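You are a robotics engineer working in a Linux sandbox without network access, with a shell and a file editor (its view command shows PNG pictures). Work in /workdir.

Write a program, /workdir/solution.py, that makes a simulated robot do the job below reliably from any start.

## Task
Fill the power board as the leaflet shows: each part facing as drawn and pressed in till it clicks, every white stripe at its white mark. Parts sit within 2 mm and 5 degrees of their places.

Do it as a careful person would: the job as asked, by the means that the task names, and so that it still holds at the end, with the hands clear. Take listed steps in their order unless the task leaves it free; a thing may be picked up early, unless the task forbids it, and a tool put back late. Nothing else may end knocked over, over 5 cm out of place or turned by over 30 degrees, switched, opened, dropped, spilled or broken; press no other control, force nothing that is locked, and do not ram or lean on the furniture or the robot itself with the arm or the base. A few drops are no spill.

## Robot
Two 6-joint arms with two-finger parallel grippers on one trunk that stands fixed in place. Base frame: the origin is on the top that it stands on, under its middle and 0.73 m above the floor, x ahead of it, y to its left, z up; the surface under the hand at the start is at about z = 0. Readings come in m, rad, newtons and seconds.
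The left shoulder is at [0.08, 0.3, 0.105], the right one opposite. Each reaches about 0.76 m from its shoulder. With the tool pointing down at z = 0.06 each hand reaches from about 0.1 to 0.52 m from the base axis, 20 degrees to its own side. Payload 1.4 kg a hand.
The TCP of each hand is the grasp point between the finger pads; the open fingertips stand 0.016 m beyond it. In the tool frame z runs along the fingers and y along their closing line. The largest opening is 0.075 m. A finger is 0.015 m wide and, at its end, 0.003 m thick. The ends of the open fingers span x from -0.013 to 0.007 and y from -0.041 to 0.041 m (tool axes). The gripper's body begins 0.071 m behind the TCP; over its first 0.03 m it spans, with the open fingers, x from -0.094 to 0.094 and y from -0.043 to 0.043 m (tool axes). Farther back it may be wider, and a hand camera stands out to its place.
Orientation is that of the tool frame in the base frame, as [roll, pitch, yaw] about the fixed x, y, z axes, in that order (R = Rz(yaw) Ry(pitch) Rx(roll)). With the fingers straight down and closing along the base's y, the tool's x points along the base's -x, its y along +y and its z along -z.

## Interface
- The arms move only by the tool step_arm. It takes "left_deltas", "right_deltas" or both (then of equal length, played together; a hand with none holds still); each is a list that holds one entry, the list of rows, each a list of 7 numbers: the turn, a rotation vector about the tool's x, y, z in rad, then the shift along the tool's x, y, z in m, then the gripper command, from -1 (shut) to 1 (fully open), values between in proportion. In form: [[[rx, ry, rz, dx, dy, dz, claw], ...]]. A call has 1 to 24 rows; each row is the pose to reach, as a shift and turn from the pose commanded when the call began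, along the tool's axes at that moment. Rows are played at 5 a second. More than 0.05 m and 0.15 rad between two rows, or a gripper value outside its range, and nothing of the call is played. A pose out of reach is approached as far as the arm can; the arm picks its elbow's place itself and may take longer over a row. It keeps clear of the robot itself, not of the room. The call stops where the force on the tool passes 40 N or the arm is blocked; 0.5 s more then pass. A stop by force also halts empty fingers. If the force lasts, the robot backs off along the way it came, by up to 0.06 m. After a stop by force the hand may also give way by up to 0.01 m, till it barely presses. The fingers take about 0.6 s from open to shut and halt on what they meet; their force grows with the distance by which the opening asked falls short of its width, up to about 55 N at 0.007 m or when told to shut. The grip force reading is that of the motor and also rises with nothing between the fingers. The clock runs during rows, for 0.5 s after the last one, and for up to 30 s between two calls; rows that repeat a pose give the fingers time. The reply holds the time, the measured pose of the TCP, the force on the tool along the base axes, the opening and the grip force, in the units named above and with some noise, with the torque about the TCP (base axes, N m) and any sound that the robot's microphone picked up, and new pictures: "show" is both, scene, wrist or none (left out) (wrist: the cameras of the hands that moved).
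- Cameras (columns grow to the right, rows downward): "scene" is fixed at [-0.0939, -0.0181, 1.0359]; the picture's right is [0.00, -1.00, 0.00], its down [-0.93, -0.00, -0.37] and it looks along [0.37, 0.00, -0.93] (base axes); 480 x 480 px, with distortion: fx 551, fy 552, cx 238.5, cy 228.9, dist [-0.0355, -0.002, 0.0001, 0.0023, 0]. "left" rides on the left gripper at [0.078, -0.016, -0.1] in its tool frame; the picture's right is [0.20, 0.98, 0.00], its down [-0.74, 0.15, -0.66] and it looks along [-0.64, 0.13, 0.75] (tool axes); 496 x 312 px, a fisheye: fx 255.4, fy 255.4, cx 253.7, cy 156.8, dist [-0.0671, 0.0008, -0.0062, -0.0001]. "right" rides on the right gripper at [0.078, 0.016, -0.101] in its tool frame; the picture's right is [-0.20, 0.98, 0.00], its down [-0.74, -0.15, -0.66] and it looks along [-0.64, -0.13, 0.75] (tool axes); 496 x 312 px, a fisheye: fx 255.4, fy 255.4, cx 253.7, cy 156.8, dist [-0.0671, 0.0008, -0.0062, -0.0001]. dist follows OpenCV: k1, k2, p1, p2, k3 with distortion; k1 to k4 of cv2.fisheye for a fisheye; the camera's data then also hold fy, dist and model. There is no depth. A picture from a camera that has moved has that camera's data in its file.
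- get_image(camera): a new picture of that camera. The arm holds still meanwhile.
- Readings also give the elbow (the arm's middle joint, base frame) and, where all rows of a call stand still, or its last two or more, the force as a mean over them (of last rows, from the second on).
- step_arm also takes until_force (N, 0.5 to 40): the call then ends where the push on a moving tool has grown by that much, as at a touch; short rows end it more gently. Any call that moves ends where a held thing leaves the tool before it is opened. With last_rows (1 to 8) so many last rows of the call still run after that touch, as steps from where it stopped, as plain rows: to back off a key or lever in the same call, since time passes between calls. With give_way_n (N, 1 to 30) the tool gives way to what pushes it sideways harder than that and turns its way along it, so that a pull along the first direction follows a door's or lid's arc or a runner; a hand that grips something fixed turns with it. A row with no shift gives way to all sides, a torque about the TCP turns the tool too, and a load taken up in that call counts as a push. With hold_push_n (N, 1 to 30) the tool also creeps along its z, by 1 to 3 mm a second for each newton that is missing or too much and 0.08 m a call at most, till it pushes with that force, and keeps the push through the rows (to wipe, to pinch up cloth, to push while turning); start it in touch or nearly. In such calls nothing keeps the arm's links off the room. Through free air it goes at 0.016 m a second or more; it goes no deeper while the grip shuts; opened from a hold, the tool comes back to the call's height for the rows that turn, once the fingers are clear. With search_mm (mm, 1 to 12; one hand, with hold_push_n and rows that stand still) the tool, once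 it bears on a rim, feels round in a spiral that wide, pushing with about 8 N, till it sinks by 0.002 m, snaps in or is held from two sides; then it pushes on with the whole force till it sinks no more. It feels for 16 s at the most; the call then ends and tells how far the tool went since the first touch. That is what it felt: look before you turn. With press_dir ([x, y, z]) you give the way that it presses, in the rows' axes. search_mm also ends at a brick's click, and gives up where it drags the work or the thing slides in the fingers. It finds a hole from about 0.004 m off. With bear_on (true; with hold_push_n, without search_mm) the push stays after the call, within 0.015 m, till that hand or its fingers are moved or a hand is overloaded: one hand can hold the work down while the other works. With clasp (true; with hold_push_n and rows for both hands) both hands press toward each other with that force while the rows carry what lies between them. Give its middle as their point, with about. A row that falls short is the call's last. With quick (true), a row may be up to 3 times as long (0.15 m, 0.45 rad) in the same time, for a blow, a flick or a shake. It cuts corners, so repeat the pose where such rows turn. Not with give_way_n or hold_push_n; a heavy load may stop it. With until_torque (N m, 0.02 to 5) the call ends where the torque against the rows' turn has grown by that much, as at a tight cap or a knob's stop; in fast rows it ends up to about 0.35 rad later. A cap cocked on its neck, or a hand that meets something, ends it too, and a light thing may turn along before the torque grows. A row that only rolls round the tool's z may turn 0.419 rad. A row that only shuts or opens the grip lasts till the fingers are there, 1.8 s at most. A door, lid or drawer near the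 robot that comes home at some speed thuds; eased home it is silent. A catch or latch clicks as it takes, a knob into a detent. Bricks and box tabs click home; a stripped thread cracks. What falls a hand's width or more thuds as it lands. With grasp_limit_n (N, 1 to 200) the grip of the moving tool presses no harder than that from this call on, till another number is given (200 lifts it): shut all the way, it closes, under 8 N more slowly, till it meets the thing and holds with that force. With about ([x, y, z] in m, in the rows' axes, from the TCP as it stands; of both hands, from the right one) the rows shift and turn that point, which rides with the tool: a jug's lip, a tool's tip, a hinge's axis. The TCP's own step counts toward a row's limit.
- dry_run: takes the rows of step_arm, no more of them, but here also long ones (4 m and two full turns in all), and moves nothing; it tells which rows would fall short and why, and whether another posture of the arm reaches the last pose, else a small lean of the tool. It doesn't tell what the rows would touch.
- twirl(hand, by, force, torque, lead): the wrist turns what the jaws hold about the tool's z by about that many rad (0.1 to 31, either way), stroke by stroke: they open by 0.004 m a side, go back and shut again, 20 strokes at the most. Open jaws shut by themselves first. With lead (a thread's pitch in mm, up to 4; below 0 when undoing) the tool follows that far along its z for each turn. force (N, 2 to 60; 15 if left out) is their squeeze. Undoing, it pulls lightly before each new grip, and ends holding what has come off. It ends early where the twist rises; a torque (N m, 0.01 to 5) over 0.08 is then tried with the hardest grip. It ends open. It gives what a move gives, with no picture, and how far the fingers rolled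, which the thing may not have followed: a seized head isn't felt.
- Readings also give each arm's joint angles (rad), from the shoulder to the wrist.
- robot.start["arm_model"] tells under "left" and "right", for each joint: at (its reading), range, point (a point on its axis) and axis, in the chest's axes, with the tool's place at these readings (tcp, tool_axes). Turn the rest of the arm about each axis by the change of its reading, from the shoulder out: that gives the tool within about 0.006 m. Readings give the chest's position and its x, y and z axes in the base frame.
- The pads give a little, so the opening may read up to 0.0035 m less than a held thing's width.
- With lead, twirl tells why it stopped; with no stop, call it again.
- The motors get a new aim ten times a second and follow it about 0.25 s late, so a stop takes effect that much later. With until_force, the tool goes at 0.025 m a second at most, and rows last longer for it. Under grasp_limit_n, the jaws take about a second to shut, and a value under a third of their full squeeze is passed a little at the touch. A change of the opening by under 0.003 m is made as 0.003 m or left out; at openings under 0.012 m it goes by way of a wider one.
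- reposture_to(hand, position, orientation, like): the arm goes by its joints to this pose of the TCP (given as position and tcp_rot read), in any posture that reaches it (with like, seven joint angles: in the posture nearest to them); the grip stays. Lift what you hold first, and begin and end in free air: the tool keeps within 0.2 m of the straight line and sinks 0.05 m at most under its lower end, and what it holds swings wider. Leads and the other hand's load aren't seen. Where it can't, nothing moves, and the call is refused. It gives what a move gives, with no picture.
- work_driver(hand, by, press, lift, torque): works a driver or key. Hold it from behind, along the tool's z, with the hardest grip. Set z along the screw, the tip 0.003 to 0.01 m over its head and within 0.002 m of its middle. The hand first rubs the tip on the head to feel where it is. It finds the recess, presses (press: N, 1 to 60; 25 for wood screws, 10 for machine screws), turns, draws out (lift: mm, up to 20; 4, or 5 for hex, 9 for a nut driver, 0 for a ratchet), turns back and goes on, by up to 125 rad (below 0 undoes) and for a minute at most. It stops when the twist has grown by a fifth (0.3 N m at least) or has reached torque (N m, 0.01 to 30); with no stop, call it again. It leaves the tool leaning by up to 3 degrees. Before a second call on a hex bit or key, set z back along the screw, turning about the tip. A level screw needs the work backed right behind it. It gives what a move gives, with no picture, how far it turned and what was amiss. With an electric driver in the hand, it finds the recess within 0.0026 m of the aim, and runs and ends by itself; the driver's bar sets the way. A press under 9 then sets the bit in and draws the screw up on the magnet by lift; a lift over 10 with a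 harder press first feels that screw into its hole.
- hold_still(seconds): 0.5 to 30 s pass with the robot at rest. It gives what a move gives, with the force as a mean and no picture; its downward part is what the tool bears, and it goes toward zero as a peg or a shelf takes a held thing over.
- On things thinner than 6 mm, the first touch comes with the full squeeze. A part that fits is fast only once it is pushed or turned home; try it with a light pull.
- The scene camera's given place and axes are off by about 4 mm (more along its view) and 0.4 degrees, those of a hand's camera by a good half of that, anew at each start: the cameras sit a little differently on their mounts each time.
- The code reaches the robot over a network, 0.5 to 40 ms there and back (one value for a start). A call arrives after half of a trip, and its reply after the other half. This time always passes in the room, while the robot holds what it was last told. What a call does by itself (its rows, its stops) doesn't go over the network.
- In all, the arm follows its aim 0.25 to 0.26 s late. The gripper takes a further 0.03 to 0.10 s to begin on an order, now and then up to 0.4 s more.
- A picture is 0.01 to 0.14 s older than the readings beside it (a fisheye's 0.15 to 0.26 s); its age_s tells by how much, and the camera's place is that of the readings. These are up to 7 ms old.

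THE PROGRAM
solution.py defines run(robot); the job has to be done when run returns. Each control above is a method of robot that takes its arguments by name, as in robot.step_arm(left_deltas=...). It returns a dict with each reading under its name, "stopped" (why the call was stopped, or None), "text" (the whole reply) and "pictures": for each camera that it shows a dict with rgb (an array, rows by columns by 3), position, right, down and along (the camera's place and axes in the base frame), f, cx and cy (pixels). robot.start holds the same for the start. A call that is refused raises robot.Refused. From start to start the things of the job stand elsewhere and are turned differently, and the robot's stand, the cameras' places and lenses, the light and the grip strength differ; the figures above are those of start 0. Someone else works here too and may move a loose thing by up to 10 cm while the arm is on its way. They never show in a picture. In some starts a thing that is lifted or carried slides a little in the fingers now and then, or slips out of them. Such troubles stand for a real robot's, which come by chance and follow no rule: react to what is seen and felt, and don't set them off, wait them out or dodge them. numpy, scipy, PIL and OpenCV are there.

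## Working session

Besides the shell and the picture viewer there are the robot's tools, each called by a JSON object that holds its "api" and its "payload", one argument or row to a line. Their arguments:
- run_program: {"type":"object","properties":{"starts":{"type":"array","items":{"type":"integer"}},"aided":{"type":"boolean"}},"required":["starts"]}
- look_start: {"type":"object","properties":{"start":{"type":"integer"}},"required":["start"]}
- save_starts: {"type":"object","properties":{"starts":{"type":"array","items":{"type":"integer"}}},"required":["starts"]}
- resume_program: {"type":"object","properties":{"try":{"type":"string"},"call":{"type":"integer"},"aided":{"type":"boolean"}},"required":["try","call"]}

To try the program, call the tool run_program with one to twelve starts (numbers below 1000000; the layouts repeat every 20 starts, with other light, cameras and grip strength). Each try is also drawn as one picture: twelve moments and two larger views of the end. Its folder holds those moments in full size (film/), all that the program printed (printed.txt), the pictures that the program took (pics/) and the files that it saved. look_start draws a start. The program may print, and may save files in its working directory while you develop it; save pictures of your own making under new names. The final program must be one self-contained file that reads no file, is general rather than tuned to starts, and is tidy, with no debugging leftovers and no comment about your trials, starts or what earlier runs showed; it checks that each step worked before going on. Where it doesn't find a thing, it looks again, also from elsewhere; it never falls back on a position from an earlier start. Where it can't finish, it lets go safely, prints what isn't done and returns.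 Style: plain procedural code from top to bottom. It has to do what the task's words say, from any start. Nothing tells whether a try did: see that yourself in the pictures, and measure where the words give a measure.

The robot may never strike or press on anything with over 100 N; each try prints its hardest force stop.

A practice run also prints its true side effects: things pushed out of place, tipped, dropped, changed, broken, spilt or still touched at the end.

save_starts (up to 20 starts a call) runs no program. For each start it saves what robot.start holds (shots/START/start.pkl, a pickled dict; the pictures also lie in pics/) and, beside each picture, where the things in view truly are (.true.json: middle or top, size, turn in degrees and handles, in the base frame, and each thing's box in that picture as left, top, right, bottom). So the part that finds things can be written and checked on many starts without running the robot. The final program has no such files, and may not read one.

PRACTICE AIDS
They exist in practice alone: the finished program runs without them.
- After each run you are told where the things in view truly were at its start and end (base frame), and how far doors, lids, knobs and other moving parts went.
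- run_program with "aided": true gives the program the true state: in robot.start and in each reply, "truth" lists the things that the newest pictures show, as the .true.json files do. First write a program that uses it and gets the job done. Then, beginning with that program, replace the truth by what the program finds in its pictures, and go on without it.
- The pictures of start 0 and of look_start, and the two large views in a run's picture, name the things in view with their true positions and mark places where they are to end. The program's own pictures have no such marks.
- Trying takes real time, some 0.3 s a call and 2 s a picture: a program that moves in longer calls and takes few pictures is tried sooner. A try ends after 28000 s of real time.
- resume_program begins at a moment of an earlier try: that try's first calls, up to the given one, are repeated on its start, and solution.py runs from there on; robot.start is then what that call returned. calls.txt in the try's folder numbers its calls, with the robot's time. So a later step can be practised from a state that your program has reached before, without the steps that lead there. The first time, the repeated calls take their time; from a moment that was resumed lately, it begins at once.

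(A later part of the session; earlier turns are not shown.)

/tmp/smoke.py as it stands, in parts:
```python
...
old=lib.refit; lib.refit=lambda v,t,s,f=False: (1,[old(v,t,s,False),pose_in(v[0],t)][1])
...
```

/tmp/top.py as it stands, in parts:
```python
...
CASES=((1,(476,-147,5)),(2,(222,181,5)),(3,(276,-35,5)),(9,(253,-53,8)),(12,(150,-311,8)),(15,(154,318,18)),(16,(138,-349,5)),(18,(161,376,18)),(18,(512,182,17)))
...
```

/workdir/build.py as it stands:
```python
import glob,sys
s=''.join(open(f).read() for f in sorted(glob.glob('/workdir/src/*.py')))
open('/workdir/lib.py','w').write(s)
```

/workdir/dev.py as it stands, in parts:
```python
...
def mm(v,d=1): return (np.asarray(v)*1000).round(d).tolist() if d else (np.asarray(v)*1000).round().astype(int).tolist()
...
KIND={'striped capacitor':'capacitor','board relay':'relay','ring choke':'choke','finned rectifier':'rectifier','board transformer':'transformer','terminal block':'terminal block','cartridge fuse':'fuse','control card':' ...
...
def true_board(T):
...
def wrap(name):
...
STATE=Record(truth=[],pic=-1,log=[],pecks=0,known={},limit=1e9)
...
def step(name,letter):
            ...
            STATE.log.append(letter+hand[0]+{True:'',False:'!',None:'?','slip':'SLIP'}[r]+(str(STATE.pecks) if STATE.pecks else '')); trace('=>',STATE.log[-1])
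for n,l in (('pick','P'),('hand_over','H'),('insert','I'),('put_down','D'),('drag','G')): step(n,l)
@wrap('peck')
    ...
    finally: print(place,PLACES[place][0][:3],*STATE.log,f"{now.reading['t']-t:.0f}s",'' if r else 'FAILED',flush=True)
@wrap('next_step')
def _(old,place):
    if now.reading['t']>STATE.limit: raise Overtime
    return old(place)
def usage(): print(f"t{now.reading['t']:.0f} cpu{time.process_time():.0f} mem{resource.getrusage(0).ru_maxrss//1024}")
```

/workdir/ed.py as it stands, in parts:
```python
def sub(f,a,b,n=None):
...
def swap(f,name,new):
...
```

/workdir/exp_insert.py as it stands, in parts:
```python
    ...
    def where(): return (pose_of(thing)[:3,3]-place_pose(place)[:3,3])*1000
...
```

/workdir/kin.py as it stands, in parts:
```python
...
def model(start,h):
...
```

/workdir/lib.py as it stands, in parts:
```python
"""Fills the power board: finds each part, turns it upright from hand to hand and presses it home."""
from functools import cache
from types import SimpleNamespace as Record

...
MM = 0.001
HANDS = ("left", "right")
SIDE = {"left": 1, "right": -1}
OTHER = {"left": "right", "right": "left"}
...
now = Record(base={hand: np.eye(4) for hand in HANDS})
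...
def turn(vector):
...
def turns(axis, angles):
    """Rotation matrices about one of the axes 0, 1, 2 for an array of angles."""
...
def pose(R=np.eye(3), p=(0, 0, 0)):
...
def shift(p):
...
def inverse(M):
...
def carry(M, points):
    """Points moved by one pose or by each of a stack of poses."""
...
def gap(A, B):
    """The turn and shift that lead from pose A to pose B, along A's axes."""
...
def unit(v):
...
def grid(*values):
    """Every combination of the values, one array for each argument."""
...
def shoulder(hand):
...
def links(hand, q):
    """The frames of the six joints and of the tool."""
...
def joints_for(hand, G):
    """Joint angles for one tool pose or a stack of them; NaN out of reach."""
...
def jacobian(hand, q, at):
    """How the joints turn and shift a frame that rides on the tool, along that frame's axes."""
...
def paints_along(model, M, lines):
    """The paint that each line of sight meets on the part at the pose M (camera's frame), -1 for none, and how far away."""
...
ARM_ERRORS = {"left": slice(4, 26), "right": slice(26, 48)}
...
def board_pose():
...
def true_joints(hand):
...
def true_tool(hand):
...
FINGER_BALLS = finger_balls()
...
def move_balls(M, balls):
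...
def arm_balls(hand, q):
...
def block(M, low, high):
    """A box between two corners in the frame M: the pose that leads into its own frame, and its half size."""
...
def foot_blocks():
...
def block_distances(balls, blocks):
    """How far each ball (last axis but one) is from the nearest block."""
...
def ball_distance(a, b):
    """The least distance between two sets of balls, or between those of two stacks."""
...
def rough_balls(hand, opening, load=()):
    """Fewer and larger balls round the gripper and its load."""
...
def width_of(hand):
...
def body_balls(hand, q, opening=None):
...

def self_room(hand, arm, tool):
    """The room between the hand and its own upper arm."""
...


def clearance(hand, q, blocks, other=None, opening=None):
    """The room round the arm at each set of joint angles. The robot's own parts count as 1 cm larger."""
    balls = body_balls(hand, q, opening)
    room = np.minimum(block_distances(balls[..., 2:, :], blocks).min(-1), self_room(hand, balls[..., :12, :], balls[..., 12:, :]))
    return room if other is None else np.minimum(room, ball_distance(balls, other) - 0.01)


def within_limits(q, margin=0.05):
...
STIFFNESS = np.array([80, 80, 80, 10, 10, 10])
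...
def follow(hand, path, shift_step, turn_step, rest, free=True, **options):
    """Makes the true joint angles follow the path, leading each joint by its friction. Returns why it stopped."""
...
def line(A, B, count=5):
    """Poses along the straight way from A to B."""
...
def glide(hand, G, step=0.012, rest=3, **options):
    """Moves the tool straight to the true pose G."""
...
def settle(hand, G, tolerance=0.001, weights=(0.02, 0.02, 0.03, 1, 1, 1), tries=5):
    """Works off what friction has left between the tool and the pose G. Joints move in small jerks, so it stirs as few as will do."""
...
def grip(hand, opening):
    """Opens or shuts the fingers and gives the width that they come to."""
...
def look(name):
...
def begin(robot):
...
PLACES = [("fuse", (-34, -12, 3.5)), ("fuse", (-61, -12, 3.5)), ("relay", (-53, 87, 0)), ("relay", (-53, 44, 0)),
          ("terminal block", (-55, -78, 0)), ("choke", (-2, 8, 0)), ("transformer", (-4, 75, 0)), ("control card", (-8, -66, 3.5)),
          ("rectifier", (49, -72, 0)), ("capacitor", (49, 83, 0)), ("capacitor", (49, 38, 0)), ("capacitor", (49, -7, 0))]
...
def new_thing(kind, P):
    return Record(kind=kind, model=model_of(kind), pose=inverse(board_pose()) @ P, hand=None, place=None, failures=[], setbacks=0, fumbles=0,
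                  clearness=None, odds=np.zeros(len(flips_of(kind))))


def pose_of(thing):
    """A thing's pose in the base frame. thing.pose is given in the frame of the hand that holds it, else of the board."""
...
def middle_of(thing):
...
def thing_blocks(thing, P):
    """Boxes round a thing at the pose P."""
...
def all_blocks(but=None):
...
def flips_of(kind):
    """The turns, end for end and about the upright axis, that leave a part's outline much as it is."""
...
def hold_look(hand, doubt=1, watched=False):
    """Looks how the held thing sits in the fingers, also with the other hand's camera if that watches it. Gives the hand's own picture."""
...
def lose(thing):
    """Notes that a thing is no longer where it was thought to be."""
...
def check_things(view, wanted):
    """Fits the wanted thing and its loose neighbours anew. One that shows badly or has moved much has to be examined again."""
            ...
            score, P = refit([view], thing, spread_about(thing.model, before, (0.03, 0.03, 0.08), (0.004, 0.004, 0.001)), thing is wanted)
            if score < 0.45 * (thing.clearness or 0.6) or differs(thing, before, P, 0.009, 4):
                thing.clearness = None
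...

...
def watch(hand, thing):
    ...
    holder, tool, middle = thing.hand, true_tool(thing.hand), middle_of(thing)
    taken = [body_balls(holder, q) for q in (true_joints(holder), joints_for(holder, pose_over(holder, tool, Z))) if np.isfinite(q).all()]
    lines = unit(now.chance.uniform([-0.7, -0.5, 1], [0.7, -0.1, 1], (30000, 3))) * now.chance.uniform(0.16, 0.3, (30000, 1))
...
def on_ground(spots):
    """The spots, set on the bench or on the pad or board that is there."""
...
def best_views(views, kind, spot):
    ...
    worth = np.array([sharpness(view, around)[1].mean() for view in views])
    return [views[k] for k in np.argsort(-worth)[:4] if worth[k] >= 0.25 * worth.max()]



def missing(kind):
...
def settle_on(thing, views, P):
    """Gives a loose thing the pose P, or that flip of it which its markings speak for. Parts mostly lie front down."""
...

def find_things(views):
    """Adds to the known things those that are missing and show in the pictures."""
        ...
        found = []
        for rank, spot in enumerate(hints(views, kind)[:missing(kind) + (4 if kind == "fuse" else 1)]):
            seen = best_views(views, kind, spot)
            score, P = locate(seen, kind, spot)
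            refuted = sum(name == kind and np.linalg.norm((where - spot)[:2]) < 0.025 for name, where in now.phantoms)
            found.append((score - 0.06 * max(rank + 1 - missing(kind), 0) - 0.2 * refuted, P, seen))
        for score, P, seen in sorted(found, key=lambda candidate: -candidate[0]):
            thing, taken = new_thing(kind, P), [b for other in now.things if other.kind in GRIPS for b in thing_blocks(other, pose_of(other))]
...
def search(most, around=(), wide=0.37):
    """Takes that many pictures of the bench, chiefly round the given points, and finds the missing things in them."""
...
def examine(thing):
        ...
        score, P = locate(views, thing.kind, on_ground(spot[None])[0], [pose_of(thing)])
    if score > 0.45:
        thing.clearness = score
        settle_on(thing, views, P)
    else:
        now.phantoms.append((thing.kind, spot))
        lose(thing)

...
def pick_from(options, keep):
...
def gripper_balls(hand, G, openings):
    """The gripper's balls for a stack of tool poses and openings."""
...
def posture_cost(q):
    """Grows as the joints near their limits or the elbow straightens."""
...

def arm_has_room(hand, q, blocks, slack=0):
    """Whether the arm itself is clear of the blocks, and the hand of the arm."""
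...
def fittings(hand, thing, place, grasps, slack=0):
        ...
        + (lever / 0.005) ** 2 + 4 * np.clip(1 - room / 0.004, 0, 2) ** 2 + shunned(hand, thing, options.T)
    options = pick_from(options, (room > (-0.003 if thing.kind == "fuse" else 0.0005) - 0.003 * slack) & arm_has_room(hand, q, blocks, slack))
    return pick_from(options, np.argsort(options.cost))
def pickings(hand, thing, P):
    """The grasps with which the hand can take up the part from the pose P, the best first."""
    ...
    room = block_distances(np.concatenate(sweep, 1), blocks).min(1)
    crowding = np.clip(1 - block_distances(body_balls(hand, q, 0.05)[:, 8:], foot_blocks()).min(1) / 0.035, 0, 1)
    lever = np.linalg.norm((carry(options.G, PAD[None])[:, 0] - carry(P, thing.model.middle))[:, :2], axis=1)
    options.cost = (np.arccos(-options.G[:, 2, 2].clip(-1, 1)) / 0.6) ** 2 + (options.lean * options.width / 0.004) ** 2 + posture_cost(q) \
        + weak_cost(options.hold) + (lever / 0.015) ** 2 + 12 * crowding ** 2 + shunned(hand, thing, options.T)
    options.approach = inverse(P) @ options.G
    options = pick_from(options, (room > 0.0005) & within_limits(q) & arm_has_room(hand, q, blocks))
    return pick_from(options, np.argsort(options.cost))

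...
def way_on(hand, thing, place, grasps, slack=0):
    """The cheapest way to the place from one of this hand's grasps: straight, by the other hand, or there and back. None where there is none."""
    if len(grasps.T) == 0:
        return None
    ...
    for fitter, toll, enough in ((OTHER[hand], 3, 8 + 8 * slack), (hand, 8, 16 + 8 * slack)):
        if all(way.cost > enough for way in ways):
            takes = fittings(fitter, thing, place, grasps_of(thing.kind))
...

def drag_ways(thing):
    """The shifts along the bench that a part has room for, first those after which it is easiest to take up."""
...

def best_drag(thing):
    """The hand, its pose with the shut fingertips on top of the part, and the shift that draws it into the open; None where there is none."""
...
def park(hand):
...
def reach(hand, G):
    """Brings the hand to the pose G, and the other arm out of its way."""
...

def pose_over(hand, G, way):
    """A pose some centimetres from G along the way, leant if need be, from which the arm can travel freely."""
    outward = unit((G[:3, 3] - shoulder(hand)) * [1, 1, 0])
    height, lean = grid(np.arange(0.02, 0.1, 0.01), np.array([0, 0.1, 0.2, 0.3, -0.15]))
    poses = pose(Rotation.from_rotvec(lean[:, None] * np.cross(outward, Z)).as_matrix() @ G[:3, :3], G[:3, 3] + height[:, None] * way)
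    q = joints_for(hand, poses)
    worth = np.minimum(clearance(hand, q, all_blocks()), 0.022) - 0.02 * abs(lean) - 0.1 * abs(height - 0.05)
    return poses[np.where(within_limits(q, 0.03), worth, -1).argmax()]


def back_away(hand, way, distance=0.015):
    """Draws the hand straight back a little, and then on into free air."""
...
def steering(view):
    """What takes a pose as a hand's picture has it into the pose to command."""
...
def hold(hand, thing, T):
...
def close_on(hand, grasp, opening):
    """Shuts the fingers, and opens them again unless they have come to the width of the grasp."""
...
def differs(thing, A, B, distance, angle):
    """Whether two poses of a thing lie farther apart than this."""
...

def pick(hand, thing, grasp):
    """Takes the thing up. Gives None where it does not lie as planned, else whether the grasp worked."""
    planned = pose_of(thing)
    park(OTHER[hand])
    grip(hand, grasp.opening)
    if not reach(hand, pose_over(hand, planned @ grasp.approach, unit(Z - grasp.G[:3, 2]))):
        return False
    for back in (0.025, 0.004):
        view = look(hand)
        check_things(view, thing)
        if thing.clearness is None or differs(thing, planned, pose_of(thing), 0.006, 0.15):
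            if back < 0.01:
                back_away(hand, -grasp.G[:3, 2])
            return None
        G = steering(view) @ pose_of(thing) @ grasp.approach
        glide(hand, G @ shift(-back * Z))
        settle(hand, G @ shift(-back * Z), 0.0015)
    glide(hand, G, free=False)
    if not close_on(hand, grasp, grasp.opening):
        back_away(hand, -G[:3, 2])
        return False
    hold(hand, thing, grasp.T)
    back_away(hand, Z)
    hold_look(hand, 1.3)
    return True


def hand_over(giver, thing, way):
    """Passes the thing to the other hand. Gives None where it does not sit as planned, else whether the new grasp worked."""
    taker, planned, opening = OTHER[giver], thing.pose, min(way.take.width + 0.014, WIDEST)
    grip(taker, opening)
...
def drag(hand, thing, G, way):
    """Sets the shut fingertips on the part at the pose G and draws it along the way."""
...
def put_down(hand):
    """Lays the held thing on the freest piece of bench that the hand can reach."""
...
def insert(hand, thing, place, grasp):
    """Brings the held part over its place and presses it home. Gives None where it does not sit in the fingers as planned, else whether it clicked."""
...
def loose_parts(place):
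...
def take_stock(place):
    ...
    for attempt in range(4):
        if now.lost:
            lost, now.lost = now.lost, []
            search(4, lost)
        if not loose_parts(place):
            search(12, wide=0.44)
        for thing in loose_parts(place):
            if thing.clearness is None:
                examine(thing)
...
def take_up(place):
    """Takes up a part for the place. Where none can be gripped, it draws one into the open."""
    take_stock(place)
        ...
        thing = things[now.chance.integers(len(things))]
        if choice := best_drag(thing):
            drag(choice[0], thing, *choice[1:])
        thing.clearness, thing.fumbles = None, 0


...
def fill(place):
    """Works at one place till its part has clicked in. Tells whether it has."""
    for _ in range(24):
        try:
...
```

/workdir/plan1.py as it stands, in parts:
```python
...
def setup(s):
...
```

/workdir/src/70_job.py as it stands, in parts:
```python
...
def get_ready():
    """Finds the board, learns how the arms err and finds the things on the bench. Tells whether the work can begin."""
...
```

```bash
cd /workdir; cat ed.py; cat > /tmp/e2.py <<'E'
from ed import *
# the controller's guard
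swap('25','self_room','''def self_room(hand, q, opening):
    """The room that is left before the robot's controller, which goes by the joints' readings, keeps the hand off the feet or its upper arm."""
    frames, balls = links(hand, q - now.errors[ARM_ERRORS[hand]][:6]), rough_balls(hand, opening)
    feet = [block(now.base[hand] @ shift([0.06, y, 0]), (-17, -wide, 0), (17, wide, top)) for y in (-0.3, 0.3) for wide, top in ((82, 48), (17, 150))]
    upper_arm = [block(np.eye(4), (-34, -15, -22), (18, 15, 264))]
    return np.minimum(block_distances(move_balls(frames[-1], balls), feet),
                      block_distances(move_balls(inverse(frames[1]) @ frames[-1], balls), upper_arm)).min(-1) - 0.018
''')
swap('25','clearance','''def clearance(hand, q, blocks, other=None, opening=None):
    """The room round the arm at each set of joint angles. The other arm's balls count as 1 cm larger."""
    opening = width_of(hand) if opening is None else opening
    balls = body_balls(hand, q, opening)
    room = np.minimum(block_distances(balls[..., 2:, :], blocks).min(-1), self_room(hand, q, opening))
    return room if other is None else np.minimum(room, ball_distance(balls, other) - 0.01)
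''')
swap('50','arm_has_room','''def arm_room(hand, q, blocks, opening=0.05):
    """The room to spare between the arm itself and the blocks, and between the hand and the robot."""
    return np.minimum(block_distances(arm_balls(hand, q)[:, 2:], blocks).min(1) - 0.012, self_room(hand, q, opening) - 0.002)
''')
sub('50','& arm_has_room(hand, q, blocks, slack))','& (arm_room(hand, q, blocks) > -0.006 * slack))')
sub('50','''    crowding = np.clip(1 - block_distances(body_balls(hand, q, 0.05)[:, 8:], foot_blocks()).min(1) / 0.035, 0, 1)
''','''    spare = np.minimum(*[arm_room(hand, joints_for(hand, G), blocks, options.opening.max()) for G in (options.G, options.G @ shift(-0.025 * Z))])
''')
sub('50','12 * crowding ** 2','12 * np.clip(1 - spare / 0.015, 0, 1) ** 2')
sub('50','within_limits(q) & arm_has_room(hand, q, blocks))\n    return pick_from(options, np.argsort','within_limits(q) & (spare > 0))\n    return pick_from(options, np.argsort')
sub('50','''        if all(way.cost > enough for way in ways):''','''        if thing.kind != "fuse" and all(way.cost > enough for way in ways):''')
sub('50','''there and back. None where there is none."""''','''there and back.
    None where there is none. A fuse is too small to be handed over."""''')
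swap('50','drag_ways','''def shove_ways(thing):
    """The shifts along the bench that a part has room for, each with a measure of how easy it is to take up afterwards."""
    P, blocks, ways = pose_of(thing), all_blocks(but=thing)[1:], []
    axis = P[:3, {"fuse": 1, "capacitor": 2}.get(thing.kind, 0)]
    rolls = thing.kind in ("fuse", "capacitor") and abs(axis[2]) < 0.5
    headings = np.arctan2(axis[1], axis[0]) + (np.add(*grid((0, np.pi), (-0.25, 0, 0.25))) if rolls else np.arange(12) * np.pi / 6)
    for heading, length in zip(*grid(headings, (0.03, 0.055))):
        way = length * turn(heading * Z)[:, 0]
        points = carry(shift(np.linspace(0, 1, 7)[:, None] * way) @ P, thing.model.edge[::3])
        room = block_distances(np.insert(points, 3, 0, -1), blocks).min(1)
        if room.min() > min(room[0], 0) - 0.002:
            ease = sum(np.exp(-pickings(hand, thing, shift(way) @ P).cost / 4).sum() for hand in HANDS)
            ways.append((np.log(0.1 + ease) - 15 * length + now.chance.normal(0, 0.3), way))
    return ways


def shove_starts(thing, way, on_top, count=600):
    """Tool poses at which the shut fingertips rest on top of the part, or stand low down and 4 mm behind it."""
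    P, middle, chance = pose_of(thing), middle_of(thing), now.chance
    R = turns(0, chance.uniform(-0.7, 0.7, count)) @ turns(1, chance.uniform(-0.7, 0.7, count)) @ np.diag([-1, 1, -1]) @ turns(2, chance.uniform(0, 7, count))
    tips = move_balls(pose(R), FINGER_BALLS[:3] * [1, 0, 1, 1])
    G = pose(R, (middle - tips[:, :, :3].mean(1)) * [1, 1, 0] - (tips[..., 2] - tips[..., 3]).min(1)[:, None] * Z)
    if on_top:
        above = middle + 0.1 * Z
        return shift((above[2] - paints_along(thing.model, shift(-above) @ P, unit(np.stack(grid((-3, 0, 3), (-3, 0, 3), [-100]), -1)))[1].min()) * Z) @ G
    G = shift(max(middle[2] - 0.009, on_ground(middle[None])[0, 2] + 0.003) * Z) @ G
    for _ in range(10):
        room = block_distances(gripper_balls("left", G, np.zeros(count)), thing_blocks(thing, P)).min(1)
        G = shift(-np.maximum(0.004 - room, 0)[:, None] * unit(way)) @ G
    return G
''')
swap('50','best_drag','''def best_shove(thing):
    """How a hand can bring the part into the open: by a push from behind, or less surely by drawing it by its top. None where neither will do."""
    blocks, choices = all_blocks(but=thing), [(ease - 2.5 * on_top, way, on_top) for ease, way in shove_ways(thing) for on_top in (False, True)]
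    for _, way, on_top in sorted(choices, key=lambda choice: -choice[0]):
        G = shove_starts(thing, way, on_top)
        for hand in sorted(HANDS, key=lambda hand: -SIDE[hand] * middle_of(thing)[1]):
            cost = (np.arccos(-G[:, 2, 2]) / 0.3) ** 2
            for stage in (shift(0.025 * Z) @ G, G, shift(way / 2) @ G, shift(way) @ G):
                q, room = joints_for(hand, stage), block_distances(gripper_balls(hand, stage, np.zeros(len(G))), blocks).min(1)
                spare = np.where(within_limits(q), np.minimum(arm_room(hand, q, blocks, 0), room - 0.001), -1)
                cost = np.where(spare > 0, cost + posture_cost(q) / 3 + 3 * np.clip(1 - spare / 0.01, 0, 1), np.inf)
            if np.isfinite(cost.min()):
                return Record(hand=hand, G=G[cost.argmin()], way=way, on_top=on_top)
    return None
''')
swap('60','drag','''def shove(hand, thing, plan):
    """Sets the shut fingertips behind the part or on it, and moves it along the bench."""
    planned, load = middle_of(thing), -4 * Z * plan.on_top
    park(OTHER[hand])
    grip(hand, 0)
    if reach(hand, pose_over(hand, plan.G, Z)):
        for height in (0.025, 0.004 * plan.on_top):
            view = look(hand)
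            check_things(view, thing)
            G = steering(view) @ shift(middle_of(thing) - planned) @ plan.G
            glide(hand, shift(height * Z) @ G)
            settle(hand, shift(height * Z) @ G, 0.0015)
        J = jacobian(hand, true_joints(hand), shift(G[:3, 3] + 0.016 * G[:3, 2]))[3:]
        start, end = (shift(J / STIFFNESS @ J.T @ (load + pull * unit(plan.way)) + load / 2000 + pull * plan.way) @ G for pull in (0, 1))
        path = joints_for(hand, np.r_[[start], line(start, end)])
        if np.isfinite(path).all():
            follow(hand, path, 0.004, 0.07, 2, free=False)
            moved = (true_tool(hand) - G)[:3, 3] * [1, 1, 0] - 0.004 * unit(plan.way)
            thing.pose = inverse(board_pose()) @ shift(moved * (0.5 if plan.on_top else 1)) @ pose_of(thing)
        back_away(hand, Z)
    grip(hand, 0.03)
''')
swap('60','pose_over','''def pose_over(hand, G, way):
    """A pose some centimetres from G along the way, leant and set outward if need be, from which the arm can travel freely."""
    outward = unit((G[:3, 3] - shoulder(hand)) * [1, 1, 0])
    height, lean, out = grid(np.arange(0.02, 0.1, 0.01), np.array([0, 0.1, 0.2, 0.3, -0.15, -0.3]), np.array([0, 0.4]))
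    poses = pose(Rotation.from_rotvec(lean[:, None] * np.cross(outward, Z)).as_matrix() @ G[:3, :3],
                 G[:3, 3] + height[:, None] * (way + out[:, None] * outward))
    q = joints_for(hand, poses)
    worth = np.minimum(clearance(hand, q, all_blocks()), 0.022) - 0.02 * abs(lean) - 0.015 * out - 0.1 * abs(height - 0.05)
    return poses[np.where(within_limits(q, 0.03), worth, -1).argmax()]
''')
swap('60','pick','''def pick(hand, thing, grasp):
    """Takes the thing up. Gives None where it does not lie as planned, else whether the grasp worked."""
    planned, back_out = pose_of(thing), -grasp.G[:3, 2]
    park(OTHER[hand])
    grip(hand, grasp.opening)
    if not reach(hand, pose_over(hand, planned @ grasp.approach, unit(Z + back_out))):
        return False
    for back in (0.025, 0.004):
        view = look(hand)
        check_things(view, thing)
        outline = min(pose_of(thing) @ flips_of(thing.kind), key=lambda P: np.linalg.norm(gap(P, planned)[:3]))
        flipped = differs(thing, planned, pose_of(thing), 1, 0.5) and not thing.fumbles
        if thing.clearness is None or flipped or differs(thing, planned, outline, 0.008, 0.17):
            if back < 0.01:
                back_away(hand, back_out)
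            return None
        G = steering(view) @ outline @ grasp.approach
        if glide(hand, G @ shift(-back * Z)):
            back_away(hand, back_out)
            return False
        settle(hand, G @ shift(-back * Z), 0.0015)
    glide(hand, G, free=False)
    if not close_on(hand, grasp, grasp.opening):
        back_away(hand, back_out)
        return False
    hold(hand, thing, inverse(pose_of(thing)) @ outline @ grasp.T)
    back_away(hand, Z)
    hold_look(hand, 1.3)
    return True
''')
sub('45','if score < 0.45 * (thing.clearness or 0.6) or','if score < 0.45 * min(thing.clearness or 0.6, 0.8) or')
# phantoms only rank lower
sub('47','''            refuted = sum(name == kind and np.linalg.norm((where - spot)[:2]) < 0.025 for name, where in now.phantoms)
            found.append((score - 0.06 * max(rank + 1 - missing(kind), 0) - 0.2 * refuted, P, seen))
        for score, P, seen in sorted(found, key=lambda candidate: -candidate[0]):''','''            found.append((score - 0.03 * max(rank + 1 - missing(kind), 0), P, seen, times_refuted(kind, spot)))
        for score, P, seen, _ in sorted(found, key=lambda candidate: 0.2 * candidate[3] - candidate[0]):''')
sub('47','(4 if kind == "fuse" else 1)','(6 if kind == "fuse" else 1 + bool(now.phantoms))')
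sub('47','''def find_things(views):''','''def refute(thing):
    """Notes that what was taken for a thing has not proved to be one."""
    now.phantoms.append((thing.kind, middle_of(thing)))
    lose(thing)


def times_refuted(kind, spot):
    return sum(name == kind and np.linalg.norm((where - spot)[:2]) < 0.025 for name, where in now.phantoms)


def find_things(views):''')
sub('47','''    if score > 0.45:
        thing.clearness = score
        settle_on(thing, views, P)
    else:
        now.phantoms.append((thing.kind, spot))
        lose(thing)''','''    if score > max(0.45 - 0.05 * times_refuted(thing.kind, spot), 0.3):
        thing.clearness = score
        settle_on(thing, views, P)
    else:
        refute(thing)''')
sub('47','''    return [views[k] for k in np.argsort(-worth)[:4] if worth[k] >= 0.25 * worth.max()]


''','''    return [views[k] for k in np.argsort(-worth)[:4] if worth[k] >= 0.25 * worth.max()]

''')
sub('40','fumbles=0,\n                  clearness=None,','fumbles=0,\n                  shoves=0, clearness=None,')
sub('70','''        if choice := best_drag(thing):
            drag(choice[0], thing, *choice[1:])
        thing.clearness, thing.fumbles = None, 0
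''','''        if plan := best_shove(thing):
            shove(plan.hand, thing, plan)
        thing.clearness, thing.fumbles, thing.shoves = None, 0, thing.shoves + 1
        if thing.shoves > 3:
            refute(thing)
''')
sub('70','it draws one into the open','it shoves one into the open')
sub('70','''        if now.lost:
            lost, now.lost = now.lost, []
            search(4, lost)
        if not loose_parts(place):
            search(12, wide=0.44)
''','''        lost, now.lost = now.lost, []
        if lost and attempt % 2 == 0:
            search(4, lost)
        if (lost and attempt % 2) or not loose_parts(place):
            search(12, wide=0.44)
''')
sub('70','for _ in range(24):','for _ in range(40):')
E
PYTHONPATH=. python /tmp/e2.py; sed -i "s/('drag','G')/('shove','G')/" dev.py; python build.py; grep -n "arm_has_room\|drag" src/*.py; cat > /tmp/dr.py <<'E'
from plan1 import *
from top import CASES
for s,p in CASES:
    setup(s); thing=min(now.things,key=lambda t:np.linalg.norm(middle_of(t)-np.array(p)*MM)); place=[k for k,_ in PLACES].index(thing.kind)
    def st():
        o=[pickings(h,thing,pose_of(thing)) for h in HANDS]
        return [(len(g.T),round(g.cost[0]),(w:=way_on(h,thing,place,g)) and round(w.cost)) for h,g in zip(HANDS,o) if len(g.T)]
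    before=st(); t=time.process_time(); c=best_shove(thing); t=time.process_time()-t
    if not c: print(s,thing.kind,before,None,len(shove_ways(thing))); continue
    d=c.G[:3,3]-middle_of(thing); thing.pose=inverse(board_pose())@shift(c.way)@pose_of(thing)
    print(s,thing.kind,before,c.hand,'top' if c.on_top else 'behind',mm(d,0),c.G[:3,2].round(2),mm(c.way,0),f'cpu{t:.1f}',st())
E
PYTHONPATH=.:/tmp:$PYTHONPATH python /tmp/dr.py
```

```text
def sub(f,a,b,n=None):
    f=__import__('glob').glob('/workdir/src/'+f+'*')[0] if f[0].isdigit() else '/workdir/'+f
    s=open(f).read(); assert a in s,(f,a); assert n is not None or s.count(a)==1,('many',f,a); open(f,'w').write(s.replace(a,b))
def swap(f,name,new):
    import re
    f=__import__('glob').glob('/workdir/src/'+f+'*')[0]; s=open(f).read()
    m=re.search(r'^(@cache\n)?def '+name+r'\(.*?(?=\n\n\n|\Z)',s,re.S|re.M); assert m,name
    tail=s[m.end():]; new=new.strip('\n')
    open(f,'w').write(s[:m.start()]+new+(tail if new and tail else '\n' if new else tail.lstrip('\n')))
1 fuse [(13, 1, None)] right behind [25, 12, 16] [-0.    0.19 -0.98] [-28, -10, 0] cpu2.5 [(12, 0, None)]
2 fuse [] left behind [28, 1, 14] [ 0.14  0.02 -0.99] [-55, -2, 0] cpu2.3 [(114, 0, 4), (37, 1, 4)]
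3 fuse [(20, 3, 6)] right behind [30, 3, 15] [-0.15  0.23 -0.96] [-29, -6, 0] cpu4.3 [(85, 0, 4), (74, 0, 4)]
9 choke [] right top [-4, 4, 22] [ 0.04  0.05 -1.  ] [-30, 2, 0] cpu11.9 [(176, 1, 6), (205, 1, 6)]
12 terminal block [(29, 6, 17)] right behind [-14, -37, 10] [-0.29  0.29 -0.91] [27, 48, 0] cpu6.7 [(1, 11, 18), (299, 0, 8)]
15 capacitor [(21, 4, None)] left top [-2, -7, 33] [-0.13  0.15 -0.98] [51, 20, 0] cpu6.1 [(176, 0, None)]
16 fuse [] right top [0, -6, 22] [-0.25  0.12 -0.96] [51, -20, 0] cpu3.8 [(113, 1, 4)]
18 capacitor [(414, 0, 14)] left behind [2, -60, 8] [-0.17  0.05 -0.98] [-3, 55, 0] cpu6.3 [(565, 0, 11)]
18 capacitor [] left behind [13, -34, 8] [ 0.09  0.11 -0.99] [-10, 28, 0] cpu2.2 [(533, 0, 11)]
```

```bash
cd /workdir; ls runs/020_start3 runs/ | head -60; du -sh runs; df -h . | tail -1; cat build.py; cat /tmp/smoke.py; tail -3 runs/020_start3/calls.txt
```

```text
runs/:
002_start1
003_start0
004_start0
004_start10
004_start20
005_start0
006_start0
007_start0
007_start10
007_start13
007_start14
007_start5
007_start8
007_start9
008_start10
009_start0
009_start19
009_start5
009_start8
010_start0
010_start19
010_start5
010_start8
011_start0
011_start5
012_start0
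012_start19
012_start5
012_start8
013_start0
013_start1
013_start2
014_start0
014_start19
014_start5
014_start8
015_start1
015_start2
016_start0
016_start22
017_start0
017_start10
017_start4
017_start5
017_start6
017_start7
018_start21
018_start22
018_start23
018_start28
018_start29
018_start31
018_start32
018_start33
018_start35
018_start36
018_start38
018_start39
019_start0
4.6G	runs
/dev/vda        252G  6.8G   75G   9% /
import glob,sys
s=''.join(open(f).read() for f in sorted(glob.glob('/workdir/src/*.py')))
open('/workdir/lib.py','w').write(s)
import sys,os,time
sys.path.insert(0,'/workdir')
import fake
os.makedirs('/tmp/x_start'+sys.argv[1],exist_ok=True); os.chdir('/tmp/x_start'+sys.argv[1]); os.system('rm -f *.pkl'); import solution; import lib,dev
from dev import *
old=lib.refit; lib.refit=lambda v,t,s,f=False: (1,[old(v,t,s,False),pose_in(v[0],t)][1])
oldf=lib.find_things
def ff(views):
    oldf(views); now.things=true_things(r.start['truth'])
lib.find_things=ff
oldl=lib.locate
lib.locate=lambda v,k,s,e=(): (1,e[0]) if len(e) and oldl(v,k,s,e) else oldl(v,k,s,e)
lib.learn_arm=lambda h:True
r=fake.Robot(int(sys.argv[1])%20); t=time.time(); solution.run(r); print('sim',r.r['t'],'cpu',time.time()-t)
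419 711.1 s step_arm
420 713.5 s step_arm
421 716.5 s step_arm
```

```bash
cd /workdir; ls runs/020_start3; cat >> src/70_job.py <<'E'


def clear_away():
    """Lays down what the hands still hold and draws both arms back."""
    for hand in HANDS:
        if now.held[hand]:
            put_down(hand)
    for hand in HANDS:
        if not park(hand):
            back_away(hand, Z)
            park(hand)


def run(robot):
    begin(robot)
    places = list(range(len(PLACES)))
    if any(carefully(get_ready) for _ in range(3)):
        while places and fill(places[0]):
            places.pop(0)
    any(carefully(clear_away) is not False for _ in range(3))
    if places:
        print("Not fitted:", ", ".join(PLACES[place][0] for place in places))
    else:
        print("Every part has clicked into its place.")
E
cat > /tmp/e3.py <<'E'
from ed import *
swap('70','fill','''def carefully(step, *arguments):
    """Takes a step and gives its result. Where it is broken off, the hands draw back and the result is False."""
    try:
        return step(*arguments)
    except (InterruptedError, ValueError, IndexError, cv2.error, now.robot.Refused) as trouble:
        print("A step was broken off:", trouble)
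    for hand in HANDS:
        with suppress(InterruptedError):
            if not now.held[hand]:
                grip(hand, max(width_of(hand), 0.02))
            back_away(hand, Z)
    return False


def fill(place):
    """Works at one place till its part has clicked in. Tells whether it has."""
    for _ in range(40):
        carefully(next_step, place)
        if any(thing.place == place for thing in now.things):
            return True
    return False
''')
sub('00','from functools import cache\n','from contextlib import suppress\nfrom functools import cache\n')
sub('70','''    any(carefully(clear_away) is not False for _ in range(3))
''','''    if carefully(clear_away) is False:
        carefully(clear_away)
''')
sub('dev.py','''@wrap('next_step')
def _(old,place):
    if now.reading['t']>STATE.limit: raise Overtime
    return old(place)
''','''@wrap('next_step')
def _(old,place):
    if now.reading['t']>STATE.limit: raise Overtime
    try: return old(place)
    except InterruptedError: raise
    except Exception: print(traceback.format_exc()[-500:]); raise
def verdict():
    """true state of each place, from the truth that goes with pictures of the board"""
    STATE.known={}; look('scene'); T=list(STATE.known.values()); out=[]
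    for i,(k,p) in enumerate(PLACES):
        want=STATE.B[:2,3]+np.array(p[:2])*MM+[.001*(k=='rectifier')-.005*(k=='control card'),0]; C=[t for t in T if KIND.get(t['name'])==k]
        if not C: out.append(f'{i}unseen'); continue
        t=min(C,key=lambda t:np.linalg.norm(t['centre'][:2]-want)); d=np.linalg.norm(t['centre'][:2]-want); a=(t['yaw']+90+180)%360-180
        if k in('fuse','choke'): a=(a+90)%180-90
        dz=t['centre'][2]-[.029,.029,.029,.029,.028,.034,.037,.044,.038,.043,.043,.043][i]
        if d>.0022 or abs(a)>3 or abs(dz)>.0012 or (k!='fuse' and t['tilt']>2): out.append(f"{i}{k[:3]}:d{d*1000:.0f}z{dz*1000:.0f}a{a:.0f}t{t['tilt']:.0f}")
    print('VERDICT',*out or ['ALL OK'])
''')
E
PYTHONPATH=. python /tmp/e3.py; python build.py
cat > drv.py <<'E'
import sys; sys.path.insert(0,'/workdir')
from dev import *
def run(robot):
  try:
    begin(robot); STATE.B=true_board(robot.start['truth'])
    print(get_ready(),*STATE.log,now.reading['t'])
    for place in range(12):
        if now.reading['t']>1900: break
        STATE.limit=now.reading['t']+400
        try: ok=fill(place)
        except Overtime: ok=False
        for h in HANDS:
            if now.held[h]: put_down(h)
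    clear_away(); verdict()
  except Exception: print(traceback.format_exc()[-900:])
  usage()
E
cp drv.py solution.py; timeout 500 python /tmp/smoke.py 2 2>&1 | cut -c1-250 | head -30
```

```text
calls.txt
film
film.png
fits.pkl
pics
printed.txt
solution.py
trace.txt
views.pkl
True S12+14 66.39999999999999
0 fus E1.0 E1.0 Pr top Ir!1 E1.0(151/78) E1.0(151/78) E1.0(151/78) Gl? E1.0(59/0) Pl top 7N Il1 142s 
1 fus E1.0(151/78) lose-fus S4+14 E1.0 E1.0 Pr top 12N Ir2 110s 
2 rel E1.0 E1.0 Pl Hl 0N Ir1 76s 
3 rel Pl Hl 7N Ir2 65s 
4 ter E1.0 Pr Hr 12N Il1 67s 
5 cho E1.0(9/180) Pr Hr 12N Il1 70s 
6 tra E1.0 Pr Hr 12N Il1 63s 
7 con E1.0 Pl Hl 12N Ir1 69s 
8 rec E1.0 Pr Hr 0N Il1 61s 
9 cap E1.0 E1.0 E1.0 Pl Hl 7N Ir2 92s 
10 cap Pl Hl 0N Ir1 57s 
11 cap Pl Hl 7N Ir2 65s 
VERDICT 0fus:d150z-24a78t99 1fus:d144z-24a78t99 2rel:d100z-21a69t90 3rel:d112z-21a69t90 4ter:d301z-20a87t90 5cho:d185z-26a-21t95 6tra:d385z-21a-95t92 7con:d111z-33a-48t106 8rec:d276z-25a-137t90 9cap:d231z-25a79t90 10cap:d276z-25a79t90 11cap:d302z-25a
t1010 cpu168 mem425
sim 1010.3999999999997 cpu 122.53596949577332
```

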